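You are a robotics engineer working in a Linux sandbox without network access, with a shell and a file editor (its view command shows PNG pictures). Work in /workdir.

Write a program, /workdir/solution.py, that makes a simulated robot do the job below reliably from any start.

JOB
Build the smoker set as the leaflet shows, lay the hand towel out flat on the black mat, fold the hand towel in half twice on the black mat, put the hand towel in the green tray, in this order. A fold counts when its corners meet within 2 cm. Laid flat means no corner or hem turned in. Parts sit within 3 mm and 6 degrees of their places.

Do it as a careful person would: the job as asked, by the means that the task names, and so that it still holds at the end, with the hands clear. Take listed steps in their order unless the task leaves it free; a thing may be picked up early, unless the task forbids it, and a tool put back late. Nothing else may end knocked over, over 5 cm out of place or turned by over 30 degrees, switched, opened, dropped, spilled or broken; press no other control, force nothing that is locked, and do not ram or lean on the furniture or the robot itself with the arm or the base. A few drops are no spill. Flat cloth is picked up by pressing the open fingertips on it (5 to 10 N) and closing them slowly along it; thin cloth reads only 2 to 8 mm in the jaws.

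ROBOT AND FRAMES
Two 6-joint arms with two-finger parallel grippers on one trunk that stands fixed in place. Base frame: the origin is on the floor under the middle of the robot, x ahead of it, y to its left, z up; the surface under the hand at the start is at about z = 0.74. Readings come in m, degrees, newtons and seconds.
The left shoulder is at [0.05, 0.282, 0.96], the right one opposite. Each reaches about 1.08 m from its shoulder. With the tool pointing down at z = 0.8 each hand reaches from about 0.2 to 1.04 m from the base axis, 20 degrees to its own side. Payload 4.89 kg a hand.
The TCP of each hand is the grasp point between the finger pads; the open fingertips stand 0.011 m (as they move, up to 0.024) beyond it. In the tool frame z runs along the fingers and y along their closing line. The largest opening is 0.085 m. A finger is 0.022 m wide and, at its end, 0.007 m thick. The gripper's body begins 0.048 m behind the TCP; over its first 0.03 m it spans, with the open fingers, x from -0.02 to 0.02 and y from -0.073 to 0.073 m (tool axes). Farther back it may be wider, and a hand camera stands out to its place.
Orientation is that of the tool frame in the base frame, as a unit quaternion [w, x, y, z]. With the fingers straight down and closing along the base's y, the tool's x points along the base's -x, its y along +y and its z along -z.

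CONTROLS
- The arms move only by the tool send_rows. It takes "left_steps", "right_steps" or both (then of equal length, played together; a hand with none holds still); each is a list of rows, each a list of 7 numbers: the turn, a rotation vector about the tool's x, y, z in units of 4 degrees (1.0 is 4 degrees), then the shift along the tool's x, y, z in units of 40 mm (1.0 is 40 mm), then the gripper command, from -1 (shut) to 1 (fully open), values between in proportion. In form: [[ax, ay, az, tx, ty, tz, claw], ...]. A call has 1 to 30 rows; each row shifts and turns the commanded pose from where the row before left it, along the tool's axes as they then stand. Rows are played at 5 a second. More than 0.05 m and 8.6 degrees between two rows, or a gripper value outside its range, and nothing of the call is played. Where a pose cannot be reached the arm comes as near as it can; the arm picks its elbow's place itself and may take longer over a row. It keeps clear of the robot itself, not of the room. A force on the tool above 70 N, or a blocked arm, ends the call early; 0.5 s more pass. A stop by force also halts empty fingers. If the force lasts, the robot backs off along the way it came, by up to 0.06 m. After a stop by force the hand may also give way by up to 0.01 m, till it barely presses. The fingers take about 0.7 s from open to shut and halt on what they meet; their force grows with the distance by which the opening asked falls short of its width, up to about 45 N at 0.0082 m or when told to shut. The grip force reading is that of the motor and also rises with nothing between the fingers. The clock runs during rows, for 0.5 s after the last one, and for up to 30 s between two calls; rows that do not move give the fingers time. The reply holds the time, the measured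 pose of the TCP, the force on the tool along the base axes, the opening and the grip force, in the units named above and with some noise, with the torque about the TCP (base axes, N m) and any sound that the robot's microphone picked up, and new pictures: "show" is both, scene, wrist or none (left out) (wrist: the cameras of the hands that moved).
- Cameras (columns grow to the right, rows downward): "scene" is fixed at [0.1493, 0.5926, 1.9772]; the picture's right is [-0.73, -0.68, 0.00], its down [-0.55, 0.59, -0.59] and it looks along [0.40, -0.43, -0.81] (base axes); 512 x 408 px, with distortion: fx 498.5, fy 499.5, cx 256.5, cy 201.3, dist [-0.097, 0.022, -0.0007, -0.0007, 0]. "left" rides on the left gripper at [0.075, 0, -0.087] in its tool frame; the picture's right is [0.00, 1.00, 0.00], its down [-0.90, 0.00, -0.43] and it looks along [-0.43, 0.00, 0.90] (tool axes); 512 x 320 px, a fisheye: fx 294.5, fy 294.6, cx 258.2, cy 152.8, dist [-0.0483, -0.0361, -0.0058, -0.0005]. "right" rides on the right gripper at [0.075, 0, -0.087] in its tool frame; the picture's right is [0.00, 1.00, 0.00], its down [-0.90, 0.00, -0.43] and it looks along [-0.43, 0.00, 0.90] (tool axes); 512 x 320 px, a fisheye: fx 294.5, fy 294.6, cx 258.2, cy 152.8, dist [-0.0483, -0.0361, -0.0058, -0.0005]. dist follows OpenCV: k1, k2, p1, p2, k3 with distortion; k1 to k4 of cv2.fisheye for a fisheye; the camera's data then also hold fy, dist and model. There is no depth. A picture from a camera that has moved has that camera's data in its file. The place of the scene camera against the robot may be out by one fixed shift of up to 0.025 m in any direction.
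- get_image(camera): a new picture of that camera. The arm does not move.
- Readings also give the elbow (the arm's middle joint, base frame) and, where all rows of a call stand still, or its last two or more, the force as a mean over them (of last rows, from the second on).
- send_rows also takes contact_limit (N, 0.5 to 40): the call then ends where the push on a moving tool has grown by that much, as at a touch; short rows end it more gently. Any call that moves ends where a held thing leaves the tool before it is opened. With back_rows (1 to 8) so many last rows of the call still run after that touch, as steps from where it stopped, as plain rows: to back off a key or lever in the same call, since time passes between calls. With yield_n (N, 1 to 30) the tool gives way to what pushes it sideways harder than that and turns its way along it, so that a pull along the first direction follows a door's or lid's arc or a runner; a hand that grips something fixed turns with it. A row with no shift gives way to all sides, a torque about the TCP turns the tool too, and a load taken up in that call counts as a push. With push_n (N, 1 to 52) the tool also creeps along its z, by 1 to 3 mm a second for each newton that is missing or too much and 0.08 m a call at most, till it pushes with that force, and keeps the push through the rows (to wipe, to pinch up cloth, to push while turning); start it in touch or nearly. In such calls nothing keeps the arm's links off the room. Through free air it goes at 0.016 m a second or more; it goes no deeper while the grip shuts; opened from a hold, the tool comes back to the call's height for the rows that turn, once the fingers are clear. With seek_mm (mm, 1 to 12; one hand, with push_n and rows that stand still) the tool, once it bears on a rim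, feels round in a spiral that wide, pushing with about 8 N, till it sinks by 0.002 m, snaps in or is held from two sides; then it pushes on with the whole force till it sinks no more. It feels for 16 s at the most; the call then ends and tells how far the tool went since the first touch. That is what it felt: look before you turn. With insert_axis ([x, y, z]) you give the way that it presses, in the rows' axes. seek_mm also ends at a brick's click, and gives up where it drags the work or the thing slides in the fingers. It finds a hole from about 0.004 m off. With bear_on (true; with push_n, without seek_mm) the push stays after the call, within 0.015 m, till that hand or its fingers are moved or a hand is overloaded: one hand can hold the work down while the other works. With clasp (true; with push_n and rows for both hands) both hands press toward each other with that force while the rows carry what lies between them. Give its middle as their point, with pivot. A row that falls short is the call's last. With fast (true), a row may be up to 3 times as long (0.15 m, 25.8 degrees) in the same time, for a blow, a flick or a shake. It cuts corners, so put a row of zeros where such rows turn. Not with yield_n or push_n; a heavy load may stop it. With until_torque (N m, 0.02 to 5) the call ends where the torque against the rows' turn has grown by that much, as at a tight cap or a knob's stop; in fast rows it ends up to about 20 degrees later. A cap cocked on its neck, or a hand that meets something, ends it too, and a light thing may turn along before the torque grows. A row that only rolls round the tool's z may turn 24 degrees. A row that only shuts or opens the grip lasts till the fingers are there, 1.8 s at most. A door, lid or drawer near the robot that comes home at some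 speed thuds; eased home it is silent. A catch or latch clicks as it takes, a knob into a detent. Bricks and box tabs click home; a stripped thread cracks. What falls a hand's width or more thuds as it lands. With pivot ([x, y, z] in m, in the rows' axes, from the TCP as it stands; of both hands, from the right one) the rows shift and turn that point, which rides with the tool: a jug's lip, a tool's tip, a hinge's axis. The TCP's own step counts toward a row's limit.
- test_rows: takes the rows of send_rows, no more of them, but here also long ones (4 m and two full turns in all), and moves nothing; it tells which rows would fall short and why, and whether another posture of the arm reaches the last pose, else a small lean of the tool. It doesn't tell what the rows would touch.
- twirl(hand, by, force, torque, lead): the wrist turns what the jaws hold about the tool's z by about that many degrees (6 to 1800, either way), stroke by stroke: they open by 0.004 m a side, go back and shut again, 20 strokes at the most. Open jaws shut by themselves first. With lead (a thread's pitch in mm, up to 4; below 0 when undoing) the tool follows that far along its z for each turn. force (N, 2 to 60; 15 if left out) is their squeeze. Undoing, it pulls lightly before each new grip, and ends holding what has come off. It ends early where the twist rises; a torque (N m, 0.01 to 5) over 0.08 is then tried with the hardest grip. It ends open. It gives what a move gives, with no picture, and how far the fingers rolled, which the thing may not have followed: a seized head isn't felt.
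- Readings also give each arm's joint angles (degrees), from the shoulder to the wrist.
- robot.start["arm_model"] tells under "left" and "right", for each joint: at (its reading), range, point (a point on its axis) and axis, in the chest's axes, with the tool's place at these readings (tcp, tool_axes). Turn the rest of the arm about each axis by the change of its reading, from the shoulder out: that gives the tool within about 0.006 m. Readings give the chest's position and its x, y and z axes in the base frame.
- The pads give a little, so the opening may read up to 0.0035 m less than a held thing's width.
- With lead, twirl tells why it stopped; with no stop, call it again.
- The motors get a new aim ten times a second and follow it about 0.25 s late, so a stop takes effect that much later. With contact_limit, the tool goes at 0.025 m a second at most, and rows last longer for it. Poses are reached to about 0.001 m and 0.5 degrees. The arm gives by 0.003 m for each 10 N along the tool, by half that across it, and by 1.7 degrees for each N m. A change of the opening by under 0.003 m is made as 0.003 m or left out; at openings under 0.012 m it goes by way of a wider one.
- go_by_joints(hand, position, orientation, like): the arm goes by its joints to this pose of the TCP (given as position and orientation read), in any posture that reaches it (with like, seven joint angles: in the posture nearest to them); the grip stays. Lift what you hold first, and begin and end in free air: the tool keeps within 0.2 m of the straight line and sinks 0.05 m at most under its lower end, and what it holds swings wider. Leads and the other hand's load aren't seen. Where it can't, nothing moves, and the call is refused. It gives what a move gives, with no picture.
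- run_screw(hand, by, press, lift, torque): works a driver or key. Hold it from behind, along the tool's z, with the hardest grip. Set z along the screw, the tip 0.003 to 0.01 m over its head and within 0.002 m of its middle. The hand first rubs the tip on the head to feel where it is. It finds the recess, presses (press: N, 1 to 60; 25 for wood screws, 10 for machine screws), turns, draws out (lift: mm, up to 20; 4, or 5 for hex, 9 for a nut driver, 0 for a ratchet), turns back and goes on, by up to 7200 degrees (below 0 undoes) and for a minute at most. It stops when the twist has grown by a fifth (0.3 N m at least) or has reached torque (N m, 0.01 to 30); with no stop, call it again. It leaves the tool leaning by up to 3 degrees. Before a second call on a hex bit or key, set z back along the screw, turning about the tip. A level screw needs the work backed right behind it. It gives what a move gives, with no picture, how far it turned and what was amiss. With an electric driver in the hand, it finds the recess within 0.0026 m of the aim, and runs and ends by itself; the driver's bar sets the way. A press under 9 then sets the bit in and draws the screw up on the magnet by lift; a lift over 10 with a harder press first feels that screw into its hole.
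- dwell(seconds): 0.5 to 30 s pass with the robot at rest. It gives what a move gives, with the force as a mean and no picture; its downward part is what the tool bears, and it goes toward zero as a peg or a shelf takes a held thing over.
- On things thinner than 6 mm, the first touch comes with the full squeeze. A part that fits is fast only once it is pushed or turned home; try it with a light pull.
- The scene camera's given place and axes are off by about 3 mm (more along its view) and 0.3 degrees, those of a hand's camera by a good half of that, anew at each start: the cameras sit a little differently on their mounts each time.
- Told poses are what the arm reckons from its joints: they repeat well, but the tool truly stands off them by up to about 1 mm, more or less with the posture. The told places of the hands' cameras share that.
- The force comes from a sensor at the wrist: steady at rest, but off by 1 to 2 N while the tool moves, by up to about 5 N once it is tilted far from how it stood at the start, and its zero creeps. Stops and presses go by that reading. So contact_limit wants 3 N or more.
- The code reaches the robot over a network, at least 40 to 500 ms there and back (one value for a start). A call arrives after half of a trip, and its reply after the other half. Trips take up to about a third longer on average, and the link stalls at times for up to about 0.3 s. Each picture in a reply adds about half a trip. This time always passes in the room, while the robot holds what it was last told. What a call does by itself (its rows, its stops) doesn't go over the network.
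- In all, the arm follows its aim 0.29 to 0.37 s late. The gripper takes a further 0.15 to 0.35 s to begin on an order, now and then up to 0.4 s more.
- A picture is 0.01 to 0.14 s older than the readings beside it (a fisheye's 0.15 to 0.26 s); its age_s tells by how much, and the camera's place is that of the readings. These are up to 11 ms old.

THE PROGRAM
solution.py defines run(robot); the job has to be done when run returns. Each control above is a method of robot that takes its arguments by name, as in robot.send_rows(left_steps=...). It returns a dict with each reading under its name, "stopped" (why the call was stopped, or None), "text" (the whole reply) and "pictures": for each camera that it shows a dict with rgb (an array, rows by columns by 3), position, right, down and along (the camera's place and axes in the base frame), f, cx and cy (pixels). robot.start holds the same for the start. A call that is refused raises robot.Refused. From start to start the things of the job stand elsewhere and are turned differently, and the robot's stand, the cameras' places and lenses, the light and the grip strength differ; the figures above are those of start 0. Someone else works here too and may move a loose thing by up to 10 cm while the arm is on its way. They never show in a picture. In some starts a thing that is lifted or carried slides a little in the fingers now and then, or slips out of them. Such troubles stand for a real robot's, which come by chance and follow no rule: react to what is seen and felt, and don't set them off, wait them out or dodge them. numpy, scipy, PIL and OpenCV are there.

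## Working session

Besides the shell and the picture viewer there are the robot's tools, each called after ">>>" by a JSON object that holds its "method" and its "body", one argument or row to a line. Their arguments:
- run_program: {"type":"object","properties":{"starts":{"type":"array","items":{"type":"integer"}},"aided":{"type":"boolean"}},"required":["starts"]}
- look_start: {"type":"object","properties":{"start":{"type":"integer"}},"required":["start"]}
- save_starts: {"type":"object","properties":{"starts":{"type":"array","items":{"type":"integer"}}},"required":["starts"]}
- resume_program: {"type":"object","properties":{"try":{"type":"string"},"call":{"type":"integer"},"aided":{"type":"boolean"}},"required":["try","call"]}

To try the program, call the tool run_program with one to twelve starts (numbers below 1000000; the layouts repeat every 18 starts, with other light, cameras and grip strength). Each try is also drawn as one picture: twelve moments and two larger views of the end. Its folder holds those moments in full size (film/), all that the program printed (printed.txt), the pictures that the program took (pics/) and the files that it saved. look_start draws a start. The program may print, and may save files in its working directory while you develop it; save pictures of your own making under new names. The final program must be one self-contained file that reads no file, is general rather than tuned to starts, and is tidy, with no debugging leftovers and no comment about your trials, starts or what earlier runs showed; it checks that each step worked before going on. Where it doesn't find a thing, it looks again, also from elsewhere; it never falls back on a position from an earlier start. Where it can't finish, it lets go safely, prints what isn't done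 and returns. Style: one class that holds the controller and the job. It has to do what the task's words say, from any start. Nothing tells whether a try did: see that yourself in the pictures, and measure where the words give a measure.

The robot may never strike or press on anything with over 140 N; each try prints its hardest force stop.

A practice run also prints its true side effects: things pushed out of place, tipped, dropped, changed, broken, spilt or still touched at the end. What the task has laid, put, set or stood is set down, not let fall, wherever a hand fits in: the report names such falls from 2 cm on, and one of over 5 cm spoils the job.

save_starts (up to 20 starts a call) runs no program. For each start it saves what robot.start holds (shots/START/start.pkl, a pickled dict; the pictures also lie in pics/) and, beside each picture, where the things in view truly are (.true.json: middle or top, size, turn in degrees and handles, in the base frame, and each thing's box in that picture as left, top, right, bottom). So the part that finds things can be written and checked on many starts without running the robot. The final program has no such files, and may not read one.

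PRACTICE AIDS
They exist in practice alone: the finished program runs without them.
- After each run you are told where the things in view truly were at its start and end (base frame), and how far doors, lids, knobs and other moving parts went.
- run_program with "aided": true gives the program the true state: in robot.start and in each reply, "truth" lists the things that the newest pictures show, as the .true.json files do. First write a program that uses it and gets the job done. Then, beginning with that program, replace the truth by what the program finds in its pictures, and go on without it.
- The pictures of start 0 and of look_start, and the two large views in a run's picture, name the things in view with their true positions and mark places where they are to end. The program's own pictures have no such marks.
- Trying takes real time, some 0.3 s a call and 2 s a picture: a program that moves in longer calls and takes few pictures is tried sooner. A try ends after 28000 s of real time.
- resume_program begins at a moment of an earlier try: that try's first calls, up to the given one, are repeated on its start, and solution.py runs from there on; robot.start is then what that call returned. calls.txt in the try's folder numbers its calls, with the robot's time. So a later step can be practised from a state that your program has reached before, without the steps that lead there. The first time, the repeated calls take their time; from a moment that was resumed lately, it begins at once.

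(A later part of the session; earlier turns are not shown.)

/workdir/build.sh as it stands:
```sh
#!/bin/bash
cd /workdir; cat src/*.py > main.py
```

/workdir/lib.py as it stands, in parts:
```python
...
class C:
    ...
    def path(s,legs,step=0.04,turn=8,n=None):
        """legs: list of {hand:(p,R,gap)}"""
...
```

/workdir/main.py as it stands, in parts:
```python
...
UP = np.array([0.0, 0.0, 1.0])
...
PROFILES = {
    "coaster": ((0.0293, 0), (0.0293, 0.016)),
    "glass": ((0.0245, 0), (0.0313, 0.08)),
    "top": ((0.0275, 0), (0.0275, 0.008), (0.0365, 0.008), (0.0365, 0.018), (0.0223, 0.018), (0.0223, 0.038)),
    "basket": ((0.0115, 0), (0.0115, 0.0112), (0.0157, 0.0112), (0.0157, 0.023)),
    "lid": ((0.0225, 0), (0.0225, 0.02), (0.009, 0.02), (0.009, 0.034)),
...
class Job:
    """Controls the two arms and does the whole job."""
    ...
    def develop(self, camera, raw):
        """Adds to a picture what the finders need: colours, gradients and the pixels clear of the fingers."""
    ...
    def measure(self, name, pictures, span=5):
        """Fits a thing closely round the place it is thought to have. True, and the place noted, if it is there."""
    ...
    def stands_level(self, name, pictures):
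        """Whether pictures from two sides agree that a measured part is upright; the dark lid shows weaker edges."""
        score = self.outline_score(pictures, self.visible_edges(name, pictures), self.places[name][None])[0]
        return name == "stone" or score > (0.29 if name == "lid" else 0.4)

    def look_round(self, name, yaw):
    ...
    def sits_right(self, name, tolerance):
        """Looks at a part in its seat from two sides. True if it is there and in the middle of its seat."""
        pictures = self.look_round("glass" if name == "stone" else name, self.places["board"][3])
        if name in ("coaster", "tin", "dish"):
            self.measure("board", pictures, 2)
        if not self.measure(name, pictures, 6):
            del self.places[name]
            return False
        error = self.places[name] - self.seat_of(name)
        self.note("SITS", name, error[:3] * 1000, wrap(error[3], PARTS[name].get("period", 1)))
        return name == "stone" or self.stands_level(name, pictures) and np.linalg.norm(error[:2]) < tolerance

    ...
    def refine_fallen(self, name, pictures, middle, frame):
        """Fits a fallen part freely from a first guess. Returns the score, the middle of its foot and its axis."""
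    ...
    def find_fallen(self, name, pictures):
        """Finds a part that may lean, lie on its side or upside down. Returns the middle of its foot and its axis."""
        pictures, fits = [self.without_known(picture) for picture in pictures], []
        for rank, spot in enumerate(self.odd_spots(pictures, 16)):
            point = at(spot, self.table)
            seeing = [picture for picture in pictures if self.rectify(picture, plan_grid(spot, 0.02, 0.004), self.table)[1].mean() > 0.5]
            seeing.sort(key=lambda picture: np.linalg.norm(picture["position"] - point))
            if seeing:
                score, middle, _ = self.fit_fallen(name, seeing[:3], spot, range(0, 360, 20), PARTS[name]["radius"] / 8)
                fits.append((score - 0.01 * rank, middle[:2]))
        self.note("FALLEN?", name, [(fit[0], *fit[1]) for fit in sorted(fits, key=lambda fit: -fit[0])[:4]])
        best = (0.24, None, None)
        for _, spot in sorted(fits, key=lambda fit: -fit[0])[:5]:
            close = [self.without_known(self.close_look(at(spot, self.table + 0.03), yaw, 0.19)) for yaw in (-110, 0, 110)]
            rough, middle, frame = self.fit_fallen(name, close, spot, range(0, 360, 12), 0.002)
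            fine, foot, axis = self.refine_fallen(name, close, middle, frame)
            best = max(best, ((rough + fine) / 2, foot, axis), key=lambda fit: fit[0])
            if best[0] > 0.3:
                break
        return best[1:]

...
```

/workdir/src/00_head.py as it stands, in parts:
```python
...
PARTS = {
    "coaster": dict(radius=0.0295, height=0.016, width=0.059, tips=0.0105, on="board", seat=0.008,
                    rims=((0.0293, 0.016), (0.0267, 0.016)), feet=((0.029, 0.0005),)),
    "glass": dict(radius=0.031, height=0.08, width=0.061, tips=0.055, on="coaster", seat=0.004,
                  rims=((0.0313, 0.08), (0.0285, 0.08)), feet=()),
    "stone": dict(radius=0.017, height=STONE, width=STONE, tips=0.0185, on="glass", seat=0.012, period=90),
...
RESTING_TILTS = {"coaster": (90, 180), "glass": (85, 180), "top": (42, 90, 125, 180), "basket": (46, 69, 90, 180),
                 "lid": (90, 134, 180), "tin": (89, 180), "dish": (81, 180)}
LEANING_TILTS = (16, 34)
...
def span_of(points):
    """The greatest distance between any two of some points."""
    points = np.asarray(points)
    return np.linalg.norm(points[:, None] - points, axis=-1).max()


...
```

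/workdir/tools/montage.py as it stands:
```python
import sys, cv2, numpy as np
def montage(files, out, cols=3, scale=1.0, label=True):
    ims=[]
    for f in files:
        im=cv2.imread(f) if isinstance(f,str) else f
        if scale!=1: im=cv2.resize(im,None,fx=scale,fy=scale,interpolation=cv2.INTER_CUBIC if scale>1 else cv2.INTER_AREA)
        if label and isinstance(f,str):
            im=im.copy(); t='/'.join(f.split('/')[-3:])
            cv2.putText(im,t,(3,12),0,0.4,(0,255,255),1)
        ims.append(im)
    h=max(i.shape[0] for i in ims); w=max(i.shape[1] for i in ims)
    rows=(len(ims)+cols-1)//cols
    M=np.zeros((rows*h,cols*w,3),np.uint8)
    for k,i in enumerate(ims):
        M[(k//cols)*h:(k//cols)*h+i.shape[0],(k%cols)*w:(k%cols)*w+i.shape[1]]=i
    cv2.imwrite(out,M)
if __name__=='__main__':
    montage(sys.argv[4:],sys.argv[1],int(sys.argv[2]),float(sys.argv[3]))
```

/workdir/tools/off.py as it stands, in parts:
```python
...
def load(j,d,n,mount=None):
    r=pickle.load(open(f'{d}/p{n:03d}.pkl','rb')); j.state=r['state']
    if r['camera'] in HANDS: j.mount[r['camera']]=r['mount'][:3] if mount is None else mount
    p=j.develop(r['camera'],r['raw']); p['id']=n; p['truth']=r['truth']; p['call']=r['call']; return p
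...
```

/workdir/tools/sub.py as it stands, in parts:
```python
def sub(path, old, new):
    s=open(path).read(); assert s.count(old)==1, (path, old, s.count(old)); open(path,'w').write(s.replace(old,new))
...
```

```bash
cd /workdir && sed -n 291,580p src/40_towel*; cat src/90_tail*; echo ------; cat dev.py
```

```text
            yaw = self.mat_yaw + swing * (1 - part)
            legs.append({hand: self.cloth_pose(hand, centre + SIDE[hand] * width / 2 * heading(yaw + 90), height,
                                               downward(yaw - 90 * SIDE[hand])) for hand in HANDS})
        return legs + [self.held_edge(0.03, 0.32, width)]

    def pair_poses(self, left, right, normal):
        """Pinch poses for two tips of the towel from which both hands can lift it; or None."""
        poses = {}
        for hand, tip, other in (("left", left, right), ("right", right, left)):
            across = normal if normal @ tip["inward"] > 0.5 else tip["inward"]
            outward = unit(tip["at"] - other["at"])
            hem = tip["at"] + 0.018 * (tip["inward"] - across * (across @ tip["inward"]))
            poses[hand] = self.pinch_pose(hand, hem, across, LAY_BITE, outward)
            if poses[hand] is None or poses[hand][1][:2, 0] @ outward < 0:
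                return None
        shut = {hand: (pose[3], pose[1]) for hand, pose in poses.items()}
        tips = {hand: position + tip_length(0) * frame[:, 2] for hand, (position, frame) in shut.items()}
        room = min(self.arms_apart(poses), self.room_along(self.waypoints([shut, *self.lifting(tips)], 0.04, shut)))
        return poses if room > 0.038 else None

    def choose_pair(self, towel, noise, misses):
        """Pinch poses for the two points of the towel most likely to be the ends of one hem; or None."""
        choices = []
        for first, second in itertools.combinations(self.towel_tips(towel["outline"]), 2):
            line = first["at"] - second["at"]
            length = np.linalg.norm(line)
            normal = unit(line[::-1] * [-1, 1])
            sides = (towel["body"] - first["at"]) @ normal
            beyond = min((sides > 0.01).mean(), (sides < -0.01).mean())
            missed = sum(np.linalg.norm(tip["at"] - point) < 0.03 for point in misses for tip in (first, second))
            worth = (first["corner"] + second["corner"] + 0.8 * np.exp(-0.5 * ((length - TOWEL + 0.01) / 0.035) ** 2)
                     - 3 * beyond - 10 * max(length - 0.29, 0) - 0.4 * missed + self.random.normal(0, noise))
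            worth += 0.2 * abs(unit(line) @ heading(self.mat_yaw + 90))
            if line @ heading(self.mat_yaw + 90) < 0:
                first, second = second, first
            if 0.16 < length < 0.31:
                choices.append((worth, first, second, normal * np.sign(sides.mean())))
        ranked = sorted(choices, key=lambda choice: -choice[0])
        return next(filter(None, (self.pair_poses(*choice[1:]) for choice in ranked)), None)

    def held_edge(self, ahead, height, width, lean=0.0):
        """Poses of both hands holding an edge of the towel across the mat."""
        middle = max(0, width - 0.27) / 3
        return self.cloth_poses({hand: (self.on_mat(ahead, middle + SIDE[hand] * width / 2), height, self.mat_yaw - 90 * SIDE[hand])
                                 for hand in HANDS}, lean, self.mat_yaw)

    def hang_and_lay(self, poses, misses):
        """Lifts the towel by two points, pulls the edge between them taut and lays it out from the far side."""
        holding = self.pinch(poses)
        tips = {hand: self.fingertips(hand)[:2] for hand in HANDS}
        misses += [tips[hand] for hand in HANDS if hand not in holding]
        if len(holding) < 2 or not self.move(*self.lifting(tips), step=0.035) or not all(map(self.holds_cloth, HANDS)):
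            return self.set_cloth_down(HANDS)
        self.move(self.held_edge(0.03, 0.32, 0.32), step=0.005, contact_limit=3)
        width = np.linalg.norm((self.fingertips("left") - self.fingertips("right"))[:2]) - 0.006
        if self.holds_cloth("left") and (width > 0.3 or not self.holds_cloth("right")):
            self.move({"right": (None, None, OPEN)}, {"rows": 5})
            self.rest("right")
            return self.trail_towel()
        free, end = TOWEL - LAY_BITE[0], LAY_BITE[0] - 0.144
        path = ((0.165, free - 0.012, 10), (0.125, free - 0.025, 12), (0.07, free - 0.07, 18), (-0.01, 0.1, 26),
                (end + 0.025, 0.028, 35), (end, 0.011, 35))
        legs = [{**self.held_edge(ahead, height, width, lean), "step": 0.018} for ahead, height, lean in path]
        if self.move(self.held_edge(0.17, free + 0.03, width, 10), {"rows": 3}, *legs, step=0.025):
            self.let_go(HANDS, -heading(self.mat_yaw), 0.025)
        else:
            self.set_cloth_down(HANDS)

    def spread_towel(self, centre):
        """Works on the towel until it lies flat and square on the mat. Returns the rectangle that fits it."""
        best, stuck, near_misses, trails, misses, last = 0.0, 0, 0, 0, [], None
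        for _ in range(60):
            towel = self.look_at_towel(centre)
            shape = self.towel_rectangle(towel)
            if self.lies_flat(shape) and self.on_the_mat(towel, -0.002) and abs(shape["yaw"] - self.mat_yaw) < 15:
                if self.lies_flat(shape, 0.0015 * near_misses):
                    return shape
                near_misses += 1
            if last is not None and np.linalg.norm(towel["centre"] - last) > 0.03:
                misses.clear()
            stuck = 0 if towel["area"] > best + 0.003 else stuck + 1
            best, last, centre = max(best, towel["area"]), towel["centre"], self.mat
            spread, off = towel["area"] / TOWEL ** 2, np.linalg.norm(towel["centre"] - self.mat)
            poses = None
            if off < 0.17 and (spread > 0.8 or spread > 0.36 and stuck % 3 < 2):
                poses = self.choose_pair(towel, (0.1 if spread < 0.85 else 0.03) * min(stuck, 4), misses)
            if poses is not None:
                self.hang_and_lay(poses, misses)
            elif off > 0.17 and self.beside(towel["centre"], "tray") > 0.03:
                centre = self.drag_towel(towel, misses)
            else:
                side, inset = heading(self.mat_yaw + 135 + 90 * trails), 0.022 * (spread < 0.5 and not misses)
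                trails += 1
                if self.take_a_corner(towel, side / 2, "left", misses, inset) is None:
                    centre = towel["centre"]
                else:
                    self.trail_towel()
        raise RuntimeError("the towel would not lie flat on the mat")

    # ------------------------------------------------------------------ folding

    def fold_over(self, shape, direction, hands, thickness, landing):
        """Takes the edge that lies against a direction and lays it on the opposite one, shifted by landing."""
        length, width = np.abs(axes(bearing(direction)) @ axes(shape["yaw"]).T) @ shape["size"]
        outward = {hand: heading(shape["yaw"] + 90 * SIDE[hand]) for hand in hands}
        lanes = {hand: shape["centre"] + outward[hand] * (width / 2 - 0.02) * (len(hands) - 1) for hand in hands}
        poses = {hand: self.pinch_pose(hand, lanes[hand] - direction * length / 2, direction, FOLD_BITE,
                                       outward[hand] if len(hands) == 2 else heading(180)) for hand in hands}
        if None in poses.values():
            return
        span = length / 2 - FOLD_BITE[0]
        legs = []
        for angle in range(20, 181, 20):
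            along, height = -span * np.cos(np.radians(angle)), 0.65 * span * np.sin(np.radians(angle))
            spots = {}
            for hand in hands:
                yaw = self.yaw_of(poses[hand][1])
                spots[hand] = (lanes[hand] + along * direction + landing * angle / 180, height + thickness + 0.007,
                               yaw + wrap(bearing(direction) - 90 - yaw, 180) * angle / 180)
            legs.append(self.cloth_poses(spots, 35 * max(0, angle - 60) / 120, bearing(-direction)))
        if (len(self.pinch(poses, thickness + 0.004)) == len(hands) and self.move(*legs, step=0.02)
                and all(map(self.holds_cloth, hands))):
            self.let_go(hands, direction, 0.03)
        else:
            self.set_cloth_down(hands)

    def fold_once(self, shape, way, hands, thickness, landing):
        """Folds the towel in half toward a way in its own frame. Returns its rectangle if it is seen folded so."""
        half = shape["size"] * np.where(way, 0.5, 1)
        for _ in range(3):
            own = axes(shape["yaw"])
            self.fold_over(shape, way @ own, hands, thickness, landing @ own)
            towel = self.look_at_towel(shape["centre"] + 0.06 * way @ own, thickness + 0.006)
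            before, shape = shape, self.towel_rectangle(towel)
            if not self.on_the_mat(towel, 0.008) or shape["misfit"] > 0.02:
                return None
            if np.abs(shape["size"] - half).max() < 0.014:
                return shape
            if np.abs(shape["size"] - before["size"]).max() > 0.005 or shape["misfit"] > before["misfit"] + 0.003:
                return None
        return None

    def fold_towel(self, shape, limit):
        """Folds the flat towel twice. Returns its rectangle if the corners are seen to meet within a limit.

        The corners are numbered from the bottom of the pile. The second fold pushes the third one out beyond the
        fourth, so the first fold lays its layer a little the other way. Each fold notes the landing that would
        have been right, and aims at the mean of those noted.
        """
        aims = [np.mean(landings, 0) for landings in self.landings]
        under = [self.look_at_corner(shape, side, 0.006) for side in (1, -1)]
        shape = self.fold_once(shape, np.array([-1, 0]), HANDS, 0.004, aims[0])
        if shape is None:
            return None
        over = [self.look_at_corner(shape, side, 0.01) for side in (1, -1)]
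        if any(points is None for points in under + over):
            return None
        own, middle = axes(shape["yaw"]), shape["centre"]
        first, fourth = ((points[1:].mean(0) - middle) @ own.T + [0.0025, 0] for points in under)
        second, third = ((points[0] - middle) @ own.T - 0.001 for points in over)
        self.note("ENDS", (second - first) * 1000, (third - fourth) * 1000)
        miss = (second - first + third - fourth) / 2 - [-0.0015, 0.005]
        self.landings[0].append(aims[0] - np.clip(miss, -0.012, 0.012))
        if max(span_of([first, second]), span_of([third, fourth])) > limit - 0.003:
            return None
        ahead = np.clip(0.0014 + 0.53 * (first[0] - (3 * fourth[0] + third[0]) / 4), -0.008, 0.008)
        left = np.clip(0.01 - 0.8 * ahead + first[1] - shape["size"][1] / 2, -0.004, 0.012)
        shape = self.fold_once(shape, np.array([0, 1]), ["left"], 0.008, aims[1] + [ahead, left])
        pile = shape and self.look_at_corner(shape, 1, 0.018)
        if pile is None:
            return None
        top, near, outer = (pile - middle) @ own.T
        if outer[1] < top[1] + 0.003:
            return None
        second = first + (second - first) * [0.75, 1]
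        third = np.array([top[0] + third[0] - fourth[0] + 0.003, outer[1]])
        miss = (top + third - first - second) / 2
        self.landings[1].append(aims[1] - np.clip(miss, -0.01, 0.01) / [1.45, 0.85])
        self.note("PILE", (np.array([second, third, top, near, outer]) - first) * 1000, span_of([first, second, third, top, near, outer]) * 1000)
        apart = max(span_of([first, second, third, top, near, outer]), outer[1] - first[1] + 0.003)
        return shape if apart < limit else None

    # ------------------------------------------------------------------ putting the towel in the tray

    @staticmethod
    def open_corner(shape):
        """Where the four corners of the twice folded towel lie, and the way from there to its middle."""
        return shape["centre"] + (shape["size"] / 2 * [-1, 1]) @ axes(shape["yaw"]), heading(shape["yaw"] - 45)

    def locate_tray(self):
        """Makes sure of the tray's place, searching for it if need be."""
        spots = [self.on_mat(*spot) for spot in ((0.15, 0.33), (-0.02, 0.36), (0.15, 0.5), (0.1, 0.15))]
        for spot in [self.places["tray"]] * ("tray" in self.places) + spots:
            pictures = [self.look({"left": self.view_pose("left", at(spot, self.table), 0.4, self.mat_yaw + swing)})[0]
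                        for swing in (-45, 0)]
            tray = self.find_tray(pictures)
            if tray is not None:
                self.places["tray"] = tray
                return
        raise RuntimeError("the green tray was not found")

    def lift_by_corners(self, shape):
        """Grips the four corners of the folded towel, with the fingers on the mat to either side, and lifts it."""
        corner, inward = self.open_corner(shape)
        frame = downward(bearing(inward))
        position = at(corner + CORNER_GRIP * inward, self.table + MAT_THICKNESS + tip_length(OPEN))
        if min(self.hand_clearance(position, frame, OPEN) - 0.004, self.reaches("left", position, frame) - 0.5) < 0:
            return False
        shut = position + (tip_length(0) - tip_length(OPEN)) * UP
        lifts = [{"left": self.cloth_pose("left", corner + along * inward, height, frame)}
                 for along, height in ((0.04, 0.06), (0.08, 0.13), (0.13, 0.21))]
        return self.pinch({"left": (position, frame, OPEN, shut)}, 0.003) and self.move(*lifts, step=0.015)

    def trailing(self, place, floor):
        """Legs that trail the towel, hanging by its corners, down along the diagonal of a square place."""
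        way, end = heading(self.mat_yaw + wrap(place[3] - self.mat_yaw, 90) - 45), CORNER_GRIP - 0.093
        path = ((0.06, 0.21), (0.06, 0.15), (0.025, 0.115), (-0.02, 0.07), (end + 0.015, 0.03), (end, 0.006))
        return [{"left": self.cloth_pose("left", place[:2] + way * along, height + floor, downward(bearing(way)))}
                for along, height in path]

    def put_in_tray(self, shape):
        """Carries the folded towel to the tray and lays it in. False if it could not be lifted."""
        if not self.lift_by_corners(shape):
            self.set_cloth_down(["left"])
            return False
        self.move(self.trailing(self.places["tray"], TRAY_FLOOR)[0], {"rows": 2}, step=0.02)
        tray = self.find_tray([self.snap("left")])
        if tray is not None and np.linalg.norm(tray[:2] - self.places["tray"][:2]) > 0.015:
            self.places["tray"] = tray
        *legs, last = self.trailing(self.places["tray"], TRAY_FLOOR)
        if self.move(*legs, step=0.01):
            self.move(last, step=0.005, contact_limit=6)
        self.let_go(["left"], np.zeros(2), 0.06)
        return True

    def lies_folded_in_tray(self, limit):
        """Whether the towel is seen inside the tray, a quarter of its size, its corners within a limit."""
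        tray = self.places["tray"]
        towel = self.look_at_towel(tray[:2], 0.016)
        shape = self.towel_rectangle(towel)
        if not within(towel["outline"], tray[:2], tray[3], TRAY).all() or np.abs(shape["size"] - 0.136).max() > 0.014:
            return False
        pile = self.look_at_corner(shape, 1, 0.018)
        self.note("INTRAY", [] if pile is None else (pile - pile[0]) @ axes(shape["yaw"]).T * 1000, -1 if pile is None else span_of(pile) * 1000)
        return pile is not None and span_of(pile) < limit

    # ------------------------------------------------------------------ the job

    def put_towel_away(self):
        """Lays the towel out, folds it and puts it in the tray; starts over whenever the corners come out apart."""
        centre = self.on_mat(-0.07, 0.3)
        for limit in FOLD_LIMITS:
            self.left_to_do = STEPS[1:]
            shape, centre = self.spread_towel(centre), self.mat
            self.left_to_do = STEPS[2:]
            shape = self.fold_towel(shape, limit)
            if shape is None:
                continue
            self.left_to_do = STEPS[3:]
            self.locate_tray()
            if self.put_in_tray(shape):
                centre = self.places["tray"][:2]
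                if self.lies_folded_in_tray(limit + 0.001):
                    if limit < FOLD_TOLERANCE:
                        return
                    self.left_to_do = STEPS[2:3]
                    break
        raise RuntimeError("the towel's corners were not seen to stay within 2 cm of each other")

    def let_go_safely(self):
        """Sets down whatever the hands hold and parks them."""
        for hand in HANDS:
            if self.gap[hand] == 0:
                self.let_go_of_load(hand, min(self.opening(hand) + 0.015, OPEN))
        if self.mat is not None:
            self.rest(*HANDS)

    def run(self):
        try:
            self.survey()
            self.build_smoker()
            self.put_towel_away()
            print("Done: the smoker set is built and the folded hand towel lies in the green tray.")
        except Exception as reason:
            print(f"Not done: {'; '.join(self.left_to_do)}. Stopped because {reason}.")
        finally:
            self.let_go_safely()

def run(robot):
    Job(robot).run()
------
"""logging wrapper used during development only"""
import copy, time, pickle, traceback, numpy as np
from main import *
def log(*a):
    open('log.txt','a').write(' '.join(str(x) for x in a)+'\n')
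def r3(v,k=3): return np.round(np.asarray(v,float),k).tolist()
class Spy:
    def __init__(s,robot):
        s.r=robot; s.start=robot.start; s.Refused=robot.Refused; s.truth={}; s.n=0; s.t=0; s.note(robot.start)
    def note(s,r):
        for t in r.get('truth') or []: s.truth[t['name']]=t
    def __getattr__(s,name):
        def call(**k):
            t0=time.time(); r=getattr(s.r,name)(**k); s.n+=1; s.note(r)
            if name=='get_image':
                p=r['pictures'][k['camera']]; log(' #%d'%s.n,'pic',k['camera']); return r
            if 'time' in r:
                s.t=r['time']
                hs=[h for h in HANDS if h+'_steps' in k] or HANDS
                extra={a:b for a,b in r.items() if not a.startswith(('left_','right_','chest','left joints','right joints')) and a not in('text','pictures','truth','time','stopped')}
                log(' #%d'%s.n,'t',r['time'],name if name!='send_rows' else len(k[hs[0]+'_steps']),{a:b for a,b in k.items() if 'steps' not in a} or '',*[f"{h[0]} {r[h+'_position']} F{r[h+'_wrist_force']} g{r[h+'_finger_gap']}" for h in hs],(r['stopped'] or '')[:90],str(extra or '')[:260] if not r['stopped'] else r.get('heard',''),'rt%.0f'%(time.time()-t0))
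            return r
        return call
class Dev(Job):
    def __init__(s,robot):
        super().__init__(Spy(robot)); s.npic=0; s.aided='truth' in robot.start; s.stage=None; s.v={}; s.rng=np.random.default_rng(int(np.asarray(robot.start['pictures']['scene']['rgb']).sum()))
    def develop(s,camera,raw):
        p=super().develop(camera,raw); s.npic+=1; p['id']=s.npic
        keep={k:raw[k] for k in raw}; st={k:v for k,v in s.state.items() if k not in('pictures','text','arm_model','truth')}
        pickle.dump(dict(camera=camera,raw=keep,state=st,truth=dict(s.robot.truth),mount=s.mount.get(camera),places=copy.deepcopy(s.places),call=s.robot.n),open('p%03d.pkl'%s.npic,'wb'))
        return p
    def keep(s,tag,**k):
        env={a:copy.deepcopy(getattr(s,a)) for a in('mat','mat_yaw','table','table_near','table_left','places','stands','wood_tint')}
        pickle.dump(dict(tag=tag,env=env,truth=dict(s.robot.truth),call=s.robot.n,t=s.robot.t,stage=s.stage,v=dict(s.v),**k),open('events.pkl','ab'))
    def towel_truth(s):
        t=s.robot.truth.get('hand towel'); return t and (t['own_corners'],t['lies_open'],t['top_z'])
    def find_towel(s,pictures,height=0.006):
        t=super().find_towel(pictures,height); s.keep('towel',pics=[p['id'] for p in pictures],towel=t,height=height)
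        if t is None: log('TOWEL none'); return t
        sh=s.towel_rectangle(t)
        log('TOWEL pics',[p['id'] for p in pictures],'area %.2f'%(t['area']/TOWEL**2),t['whole'],{k:r3(v,4) for k,v in sh.items()},'TRUE',s.towel_truth()); return t
    def corner_points(s,picture,corner,own,height):
        r=super().corner_points(picture,corner,own,height)
        s.keep('corner',pic=picture['id'],corner=corner,own=own,height=height,found=r); return r
    def spread_towel(s,centre):
        shape=super().spread_towel(centre); log('FLAT'); s.stage='flat'
        if s.aided:
            c=(np.array(s.robot.truth['hand towel']['own_corners'])[:,:2]-shape['centre'])@axes(shape['yaw']).T
            s.order=[int(np.argmax(c@d)) for d in((-1,1),(1,1),(1,-1),(-1,-1))]; s.keep('order',order=s.order)
        return shape
    def pinch(s,poses,*a,**k):
        r=super().pinch(poses,*a,**k); log('PINCH',list(poses),'->',r,[s.opening(h) for h in poses])
        s.peek('pinched',list(poses),poses=poses); return r
    def peek(s,tag,hands,**k):
        if s.aided and s.stage in ('tray','move','fold1','fold2'):
            p=s.snap(hands[0]); s.keep(tag,pic=p['id'],tips={h:s.fingertips(h) for h in hands},gaps={h:s.opening(h) for h in hands},**k)
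    def let_go(s,hands,*a,**k):
        s.peek('release',list(hands)); return super().let_go(hands,*a,**k)
    def fold_over(s,shape,direction,hands,thickness,landing):
        s.stage='fold1' if len(hands)==2 else 'fold2'; s.v=dict(landing=landing@axes(shape['yaw']).T); log('STEP',s.stage,r3(s.v['landing'],4)); return super().fold_over(shape,direction,hands,thickness,landing)
    def put_in_tray(s,shape): s.stage='tray'; log('STEP tray'); return super().put_in_tray(shape)
    def hang_and_lay(s,*a): s.stage='lay'; log('STEP lay'); return super().hang_and_lay(*a)
    def survey(s): super().survey(); s.keep('survey')
    def build_smoker(s):
        try: super().build_smoker(); log('BUILT',s.robot.t)
        except Exception: log(traceback.format_exc()); raise
    def refine_fallen(s,name,pictures,middle,frame):
        r=super().refine_fallen(name,pictures,middle,frame); s.keep('fallen',name=name,pics=[p['id'] for p in pictures],fit=(r[0],middle[:2]))
        log('FALLEN',name,[p['id'] for p in pictures],'%.2f'%r[0],r3(r[1],4),r3(np.degrees(np.arccos(r[2][2])),0),r3(bearing(r[2]),0),s.true(name)); return r
    def put_towel_away(s):
        try: super().put_towel_away()
        except Exception: log(traceback.format_exc()); raise
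    def find_fallen(s,name,pictures):
        s.keep('fsearch',name=name,pics=[p['id'] for p in pictures]); return super().find_fallen(name,pictures)
    def drag_towel(s,*a): log('STEP drag'); s.stage='drag'; return super().drag_towel(*a)
    def trail_towel(s,*a): log('STEP trail'); s.stage='trail'; return super().trail_towel(*a)
    def move(s,*legs,**k):
        way=s.waypoints(legs,k.get('step',0.04)); n=s.robot.n; r=super().move(*legs,**k)
        if n==s.robot.n: log('REFUSED',[f.name for f in traceback.extract_stack()][-4:-1],r3(s.room_along(way)),r3(s.arms_apart({})))
        if r and 'push_n' not in k:
            for h,w in way.items():
                e=np.linalg.norm(w[-1][0]-s.pose(h)[0])
                if e>0.006: log('SHORT',h,r3(w[-1][0]),r3(e))
        return r
    def note(s,*a):
        log(*[x if isinstance(x,str) else r3(x,2) for x in a])
    def true(s,name):
        t=s.robot.truth.get(FULL[name]); return t and (t['centre'][:2],t['foot_top_z'][0],t['yaw'],t['tilt'])
    def measure(s,name,pictures,*a):
        before=s.places[name].copy(); r=super().measure(name,pictures,*a)
        v=s.outline_score(pictures,s.visible_edges(name,pictures),s.places[name][None])[0]
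        log('MEASURE',name,'pic',[p['id'] for p in pictures],r,r3(s.places[name],4),'moved',r3((s.places[name]-before)[:3]*1000,1),'%.2f'%v,'TRUE',s.true(name)); return r
    def read_tin(s):
        super().read_tin(); log('TIN',s.npic,s.places['tin'][3],'TRUE',s.true('tin'))
    def calibrate(s):
        r=super().calibrate(); log('CAL',r,r3(s.mount['right']*1000,2),r3(s.places['board'],4)); return r
    def find_things(s,pictures,names):
        super().find_things(pictures,names); log('FOUND',[p['id'] for p in pictures],{n:r3(s.places[n]) if n in s.places else None for n in names})
    def plan_grip(s,name,goal):
        r=super().plan_grip(name,goal); log('PLAN',name,[(round(s.yaw_of(f)),r3(f[2,0],2)) for f in r or []]); return r
FULL={'coaster':'copper coaster','glass':'small whisky glass','stone':'grey chilling stone','top':'oak smoker top','basket':'steel chip basket','lid':'walnut smoker lid','tin':'red oak chip tin','dish':'blue almond dish','board':'slate serving board'}
```

```bash
cd /workdir/tools && cat sub.py && python3 - <<'E'
from sub import *
sub(H,'''"dish": (81, 180)}''','''"dish": (81, 155, 180)}''')
sub(F,'''        best = (0.24, None, None)
        for _, spot in sorted(fits, key=lambda fit: -fit[0])[:5]:
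''','''        best, spots = (0.2, None, None), [spot for _, spot in sorted(fits, key=lambda fit: -fit[0])]
        spots = [spot for rank, spot in enumerate(spots) if all(span_of([spot, other]) > 0.012 for other in spots[:rank])]
        for spot in spots[:5]:
''')
sub(P,'''        """Whether pictures from two sides agree that a measured part is upright; the dark lid shows weaker edges."""
''','''        """Whether pictures from two sides agree that a measured part is upright; some show stronger edges than others."""
''')
sub(P,'''        return name == "stone" or score > (0.29 if name == "lid" else 0.4)
''','''        return name == "stone" or score > {"lid": 0.29, "tin": 0.45}.get(name, 0.4)
''')
sub(P,'''        if name in ("coaster", "tin", "dish"):
            self.measure("board", pictures, 2)
        if not self.measure(name, pictures, 6):
            del self.places[name]
            return False
''','''        in_recess = PARTS[name]["on"] == "board"
        if in_recess:
            self.measure("board", pictures, 2)
        if not self.measure(name, pictures, 6) or in_recess and not self.stands_level(name, pictures):
            del self.places[name]
            return False
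''')
E
cd /workdir; ls runs | tail -30; grep -h "MEASURE tin" runs/015*/log.txt runs/016*/log.txt | awk '$4 ~ /,$/' | grep True | sed 's/.*\] \(0\.[0-9]*\) TRUE.*/\1/' | sort -n | uniq -c | tr '\n' ' '
```

```text
def sub(path, old, new):
    s=open(path).read(); assert s.count(old)==1, (path, old, s.count(old)); open(path,'w').write(s.replace(old,new))
H,M,V,P,F,T=['/workdir/src/'+n for n in('00_head.py','10_motion.py','20_vision.py','30_parts.py','35_fallen.py','40_towel.py')]
014_start80
014_start81
014_start84
014_start86
014_start87
014_start88
015_start108
015_start109
015_start110
015_start112
015_start113
015_start115
015_start116
015_start118
015_start120
015_start121
015_start122
015_start124
016_start10
016_start11
016_start14
016_start15
016_start16
016_start17
016_start2
016_start3
016_start5
016_start6
016_start8
016_start9
      1 0.34       1 0.40       2 0.47       3 0.49       3 0.50       3 0.52       6 0.53       4 0.54       1 0.55       3 0.56       3 0.57       3 0.58       3 0.60       3 0.61       3 0.62       2 0.63       1 0.65       2 0.66 
```

```bash
cd /workdir && cat tools/tscore.py | head -50; grep -n "MEASURE tin" runs/016_start2/log.txt | cut -c1-220
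```

```text
import re,glob,sys,collections,numpy as np
S=collections.defaultdict(list); D=collections.defaultdict(list)
for d in sorted(sum([glob.glob('/workdir/runs/'+a+'_start*') for a in sys.argv[1:]],[])):
    L=[l for l in open(d+'/log.txt') if not l.startswith(' #')]
    for l,n in zip(L,L[1:]+['']):
        m=re.match(r'MEASURE (\w+) pic \[(.*?)\] (\w+) .*\] (-?[\d.]+) TRUE (.*)',l)
        if m and m.group(1)!='board' and m.group(3)=='True':
            t=eval(m.group(5)); tilted=bool(t and t[3]>8)
            kind='seat' if n.startswith('SITS') else 'loose' if ',' in m.group(2) else 'hover'
            S[m.group(1),kind,tilted].append((float(m.group(4)),d[-3:]))
        m=re.match(r'DEPTH (\w+) \[.*?\] (-?[\d.]+)',l)
        if m: D[m.group(1)].append((float(m.group(2)),d[-3:]))
for k in sorted(S):
    v=sorted(S[k]); print(k,len(v),'low',' '.join('%.2f:%s'%x for x in v[:5]),'med %.2f max %.2f'%(v[len(v)//2][0],v[-1][0]))
for k in D:
    v=sorted(D[k]); print('DEPTH',k,len(v),' '.join('%.1f:%s'%x for x in v[:4]),'med',v[len(v)//2][0],' '.join('%.1f:%s'%x for x in v[-4:]))
498:MEASURE tin pic [150, 151] True [0.6271, -0.5651, 0.74, 0.0] moved [-0.3, 0.4, 0.0] 0.47 TRUE ([0.627, -0.565], 0.74, -51.0, 0)
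509:MEASURE tin pic [155] True [0.6268, -0.5651, 0.74, -53.0] moved [-0.3, 0.0, 0.0] 0.59 TRUE ([0.627, -0.565], 0.74, -51.0, 0)
533:MEASURE tin pic [160, 161] True [0.8667, -0.4045, 0.748, -88.275] moved [1.5, 1.9, 0.0] 0.34 TRUE ([0.863, -0.411], 0.744, -83.0, 22)
538:MEASURE tin pic [162] True [0.8652, -0.4063, 0.748, -88.275] moved [-1.5, -1.8, 0.0] 0.31 TRUE ([0.863, -0.411], 0.744, -83.0, 22)
554:MEASURE tin pic [164, 165] True [0.8663, -0.4071, 0.748, -88.35] moved [1.4, 0.1, 0.0] 0.40 TRUE ([0.865, -0.413], 0.746, -86.0, 17)
```

```bash
cd /workdir && ./build.sh && cat tools/off.py && cat > tools/tlevel.py <<'E'
import re,glob,sys,pickle,numpy as np,time
sys.path.insert(0,'/workdir'); sys.path.insert(0,'/workdir/tools')
from main import *
class R: start={}
out=[]
for d in sorted(sum([glob.glob('/workdir/runs/'+a+'_start*') for a in sys.argv[1:]],[])):
    L=[l for l in open(d+'/log.txt') if not l.startswith(' #')]
    for l,n in zip(L,L[1:]+['']):
        m=re.match(r'MEASURE (\w+) pic \[(\d+), (\d+)\] True (\[.*?\]) .*\] (-?[\d.]+) TRUE (.*)',l)
        if not m or m.group(1) not in PROFILES: continue
        name=m.group(1); sc=float(m.group(5))
        if not n.startswith('SITS') or name not in('tin','dish','coaster'): continue
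        j=Job(R); pics=[]
        for i in (2,3):
            p=pickle.load(open(d+'/p%03d.pkl'%int(m.group(i)),'rb')); j.state=p['state']; j.mount[p['camera']]=p['mount']; pics.append(j.develop(p['camera'],p['raw']))
        place=np.array(eval(m.group(4)))
        s,foot,axis=j.refine_fallen(name,pics,place[:3]+PARTS[name]['height']/2*UP,np.eye(3))
        t=eval(m.group(6))
        out.append((name,round(float(np.degrees(np.arccos(axis[2]))),1),sc,round(float(s),2),t and t[3],d[-3:]))
for n in('tin','dish','coaster'):
    print(n,[o[1:] for o in sorted(out) if o[0]==n])
E
cd tools && time python3 tlevel.py 015 016
```

```text
import sys,json,pickle,glob,types
sys.path.insert(0,'/workdir'); sys.path.insert(0,'/workdir/tools')
import numpy as np, cv2
from montage import montage
import main; from main import *
def truth(s):
    return {t['name']:t for c in('scene','left','right') for t in json.load(open(f'/workdir/shots/{s%18}/pics/000_{c}.true.json'))['things']}
def job(s):
    r=types.SimpleNamespace(start=pickle.load(open(f'/workdir/shots/{s%18}/start.pkl','rb')))
    return Job(r)
def pic(j,png,gap=0.085):
    """develop a saved picture; the tool pose is reckoned back from the camera's"""
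    p=json.load(open(png[:-4]+'.json')); p['rgb']=cv2.imread(png)[...,::-1].copy(); cam=png.split('_')[-1][:-4]
    if cam!='scene':
        C=np.array([p['right'],p['down'],p['along']]).T; T=np.array([[0,1,0],[-0.9031,0,-0.4295],[-0.4295,0,0.9031]]).T
        R=Rotation.from_matrix(C@T.T); x,y,z,w=R.as_quat()
        j.state=dict(j.state); j.state[cam+'_orientation']=[w,x,y,z]; j.state[cam+'_position']=np.array(p['position'])-R.as_matrix()@CAMERA_AT; j.state[cam+'_finger_gap']=gap
    return j.develop(cam,p)
def bgr(c): return np.clip(c,0,255).astype(np.uint8)[...,::-1].copy()
def events(d):
    f=open(d+'/events.pkl','rb'); out=[]
    while True:
        try: out.append(pickle.load(f))
        except EOFError: return out
def load(j,d,n,mount=None):
    r=pickle.load(open(f'{d}/p{n:03d}.pkl','rb')); j.state=r['state']
    if r['camera'] in HANDS: j.mount[r['camera']]=r['mount'][:3] if mount is None else mount
    p=j.develop(r['camera'],r['raw']); p['id']=n; p['truth']=r['truth']; p['call']=r['call']; return p
def setenv(j,ev):
    for k,v in ev['env'].items(): setattr(j,k,v)
FULL={'coaster':'copper coaster','glass':'small whisky glass','stone':'grey chilling stone','top':'oak smoker top','basket':'steel chip basket','lid':'walnut smoker lid','tin':'red oak chip tin','dish':'blue almond dish','board':'slate serving board'}Traceback (most recent call last):
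  File "/workdir/tools/tlevel.py", line 21, in <module>
    print(n,[o[1:] for o in sorted(out) if o[0]==n])
                            ~~~~~~^^^^^
TypeError: '<' not supported between instances of 'int' and 'NoneType'

real	0m30.448s
user	0m28.662s
sys	0m2.608s
```

```bash
cd /workdir/tools && sed -i 's/t and t\[3\],d/t[3] if t else -1,d/' tlevel.py && python3 tlevel.py 015 016 | sed 's/, -1,/,/g; s/[()'"'"']//g'
```

```text
tin [0.0, 0.62, 0.57, 122, 1.2, 0.53, 0.52, 0, rt5, 1.2, 0.58, 0.58, 0, t16, 1.2, 0.6, 0.56, 118, 1.2, 0.61, 0.58, 0, t11, 1.2, 0.61, 0.59, 112, 1.2, 0.61, 0.59, 124, 1.2, 0.62, 0.57, 115, 1.2, 0.62, 0.57, 0, t15, 1.2, 0.63, 0.59, 109, 1.2, 0.63, 0.59, 116, 1.2, 0.65, 0.59, 108, 1.2, 0.66, 0.59, 0, t14, 1.7, 0.57, 0.55, 113, 1.7, 0.58, 0.58, 120, 1.7, 0.6, 0.57, 109, 2.7, 0.57, 0.57, 0, rt6, 3.6, 0.66, 0.57, 121, 4.9, 0.6, 0.55, 180, t10, 7.2, 0.34, 0.39, 22, rt2, 7.3, 0.4, 0.38, 17, rt2]
dish [0.0, 0.59, 0.59, 122, 0.0, 0.6, 0.58, 108, 0.0, 0.61, 0.6, 0, t11, 0.0, 0.62, 0.62, 112, 0.0, 0.64, 0.61, 113, 0.0, 0.64, 0.61, 0, t14, 0.0, 0.65, 0.63, 109, 1.2, 0.57, 0.61, 0, rt6, 1.2, 0.59, 0.59, 115, 1.2, 0.6, 0.56, 118, 1.2, 0.63, 0.6, 124, 1.2, 0.63, 0.61, 0, rt5, 1.2, 0.63, 0.63, 121, 1.2, 0.63, 0.63, 0, rt2, 1.7, 0.61, 0.56, 116, 2.4, 0.57, 0.57, 0, t10, 2.7, 0.58, 0.6, 0, t16, 7.7, 0.58, 0.57, 120]
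coaster [0.0, 0.63, 0.68, 0, rt3, 0.0, 0.64, 0.69, 0, t17, 1.2, 0.59, 0.66, 108, 1.2, 0.63, 0.68, 124, 1.2, 0.63, 0.7, 0, rt6, 1.2, 0.64, 0.68, 121, 1.2, 0.64, 0.68, 0, rt2, 1.2, 0.64, 0.69, 0, rt8, 1.7, 0.57, 0.64, 120, 1.7, 0.58, 0.66, 0, rt5, 1.7, 0.6, 0.68, 0, t16, 1.7, 0.62, 0.67, 0, t11, 2.4, 0.56, 0.65, 118, 2.4, 0.57, 0.65, 0, t10, 2.7, 0.59, 0.66, 0, t15, 3.6, 0.6, 0.69, 115, 3.6, 0.61, 0.67, 122, 3.6, 0.61, 0.68, 113, 3.6, 0.63, 0.67, 109, 3.6, 0.65, 0.7, 0, rt9, 4.3, 0.62, 0.68, 0, t14, 4.3, 0.64, 0.69, 112, 4.8, 0.56, 0.66, 110, 6.0, 0.3, 0.48, 0, t16, 6.0, 0.32, 0.53, 0, t16, 6.1, 0.33, 0.51, 0, t15, 7.0, 0.3, 0.47, 0, t10, 8.0, 0.31, 0.52, 0, rt5, 9.6, 0.34, 0.52, 0, t14, 10.2, 0.31, 0.51, 0, rt6, 10.2, 0.33, 0.51, 0, rt9, 10.2, 0.37, 0.54, 0, t17, 11.0, 0.32, 0.5, 20, t11, 11.3, 0.28, 0.51, 116, 15.3, 0.3, 0.55, 0, rt8, 18.0, 0.32, 0.5, 0, rt3, 18.3, 0.34, 0.55, 0, rt2]
```

```bash
cd /workdir && grep -n "tin" runs/016_start10/log.txt | cut -c1-200 | head -40; ls runs/016_start10 | grep -v "^p[0-9]"
```

```text
14:FOUND [2, 5, 7, 9, 11] {'coaster': [0.714, -0.513, 0.74, 0.0], 'glass': [0.589, -0.608, 0.74, 0.0], 'stone': [0.475, -0.316, 0.74, 0.75], 'top': [0.483, -0.386, 0.74, 0.0], 'basket': [0.719, -0.22,
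84:FOUND [27, 28, 29, 30, 31, 32] {'coaster': [0.715, -0.514, 0.74, 0.0], 'glass': [0.59, -0.61, 0.74, 0.0], 'stone': [0.476, -0.316, 0.74, 0.75], 'top': [0.484, -0.388, 0.74, 0.0], 'basket': [0.72, -
158:FOUND [48, 49, 50, 51, 52, 53] {'glass': [0.652, -0.509, 0.74, 0.0], 'stone': [0.476, -0.316, 0.74, 0.75], 'top': [0.484, -0.388, 0.74, 0.0], 'basket': [0.72, -0.22, 0.74, 0.0], 'lid': [0.501, -0.
231:FOUND [69, 70, 71, 72, 73, 74] {'stone': [0.595, -0.34, 0.74, 31.5], 'top': [0.484, -0.388, 0.74, 0.0], 'basket': [0.72, -0.22, 0.74, 0.0], 'lid': [0.501, -0.481, 0.74, 0.0], 'tin': [0.59, -0.247,
304:FOUND [90, 91, 92, 93, 94, 95] {'top': [0.569, -0.419, 0.74, 0.0], 'basket': [0.72, -0.22, 0.74, 0.0], 'lid': [0.5, -0.482, 0.74, 0.0], 'tin': [0.59, -0.247, 0.74, 0.0], 'dish': [0.581, -0.478, 0.
360:FOUND [107, 108, 109, 110, 111, 112] {'basket': [0.638, -0.25, 0.74, 0.0], 'lid': [0.501, -0.481, 0.74, 0.0], 'tin': [0.59, -0.247, 0.74, 0.0], 'dish': [0.58, -0.479, 0.74, 0.0]}
406:FOUND [122, 123, 124, 125, 126, 127] {'basket': [0.715, -0.328, 0.755, 0.0], 'lid': [0.501, -0.481, 0.74, 0.0], 'tin': [0.59, -0.247, 0.74, 0.0], 'dish': [0.58, -0.478, 0.74, 0.0]}
491:FOUND [146, 147, 148, 149, 150, 151] {'lid': None, 'tin': [0.59, -0.247, 0.74, 0.0], 'dish': [0.58, -0.479, 0.74, 0.0]}
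504:FOUND [152, 153, 154, 155, 156, 157] {'lid': None, 'tin': [0.59, -0.247, 0.74, 0.0], 'dish': [0.58, -0.478, 0.74, 0.0]}
541:FOUND [163, 164, 165, 166, 167, 168] {'lid': [0.579, -0.064, 0.742, 0.0], 'tin': [0.59, -0.247, 0.74, 0.0], 'dish': [0.58, -0.479, 0.74, 0.0]}
588:PLAN tin [(140, 0.0), (132, 0.0)]
593:MEASURE tin pic [178, 179] True [0.5905, -0.2463, 0.74, 0.0] moved [0.0, 1.0, 0.0] 0.50 TRUE ([0.59, -0.246], 0.74, -22.0, 0)
601:PLAN tin [(116, 0.0), (132, 0.0)]
604:MEASURE tin pic [183] True [0.5905, -0.246, 0.74, -24.0] moved [0.0, 0.3, 0.0] 0.60 TRUE ([0.59, -0.246], 0.74, -22.0, 0)
610:DROPPED tin 30 [0.847, -0.383, 0.936] ([0.93, -0.454], 0.74, 161.0, 180)
629:MEASURE tin pic [188, 189] False [0.8451, -0.3822, 0.748, -8.425] moved [0.0, 0.0, 0.0] 0.08 TRUE ([0.93, -0.454], 0.74, 161.0, 180)
642:FOUND [190, 191, 192, 193, 194, 195] {'tin': [0.929, -0.454, 0.74, 0.0], 'dish': [0.58, -0.479, 0.74, 0.0]}
643:PLAN tin [(140, 0.0), (131, 0.0)]
648:MEASURE tin pic [196, 197] True [0.9307, -0.4541, 0.74, 0.0] moved [1.7, -0.4, 0.0] 0.55 TRUE ([0.93, -0.454], 0.74, 161.0, 180)
656:PLAN tin [(118, 0.0), (131, 0.0)]
659:MEASURE tin pic [201] True [0.9303, -0.4544, 0.74, -22.0] moved [-0.5, -0.3, 0.0] 0.54 TRUE ([0.93, -0.454], 0.74, 161.0, 180)
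667:DEPTH tin [0.0, 0.0] 0.1 7.0 [-0.6, 0.8, -0.1] [-0.15, -0.09, 0.01]
676:MEASURE tin pic [203, 204] True [0.8454, -0.3821, 0.748, -8.5375] moved [-0.1, 0.4, 0.0] 0.60 TRUE ([0.846, -0.382], 0.748, 175.0, 180)
677:SITS tin [-0.01, 0.77, 0.0] -0.04
678:PLACED tin 162 ([0.846, -0.382], 0.748, 175.0, 180)
calls.txt
events.pkl
film
film.png
log.txt
pics
printed.txt
solution.py
```

```bash
cd /workdir/tools && python3 - <<'E'
import pickle,cv2,numpy as np
d='/workdir/runs/016_start10'
ims=[]
for n in (178,180,181,182,196,198,199,200):
    r=pickle.load(open(f'{d}/p{n:03d}.pkl','rb'))
    im=np.asarray(r['raw']['rgb'])[...,::-1]
    ims.append(im[40:320,130:390])
cv2.imwrite('/tmp/a.png',np.vstack([np.hstack(ims[:4]),np.hstack(ims[4:])]))
E
```

```text
(no output)
```

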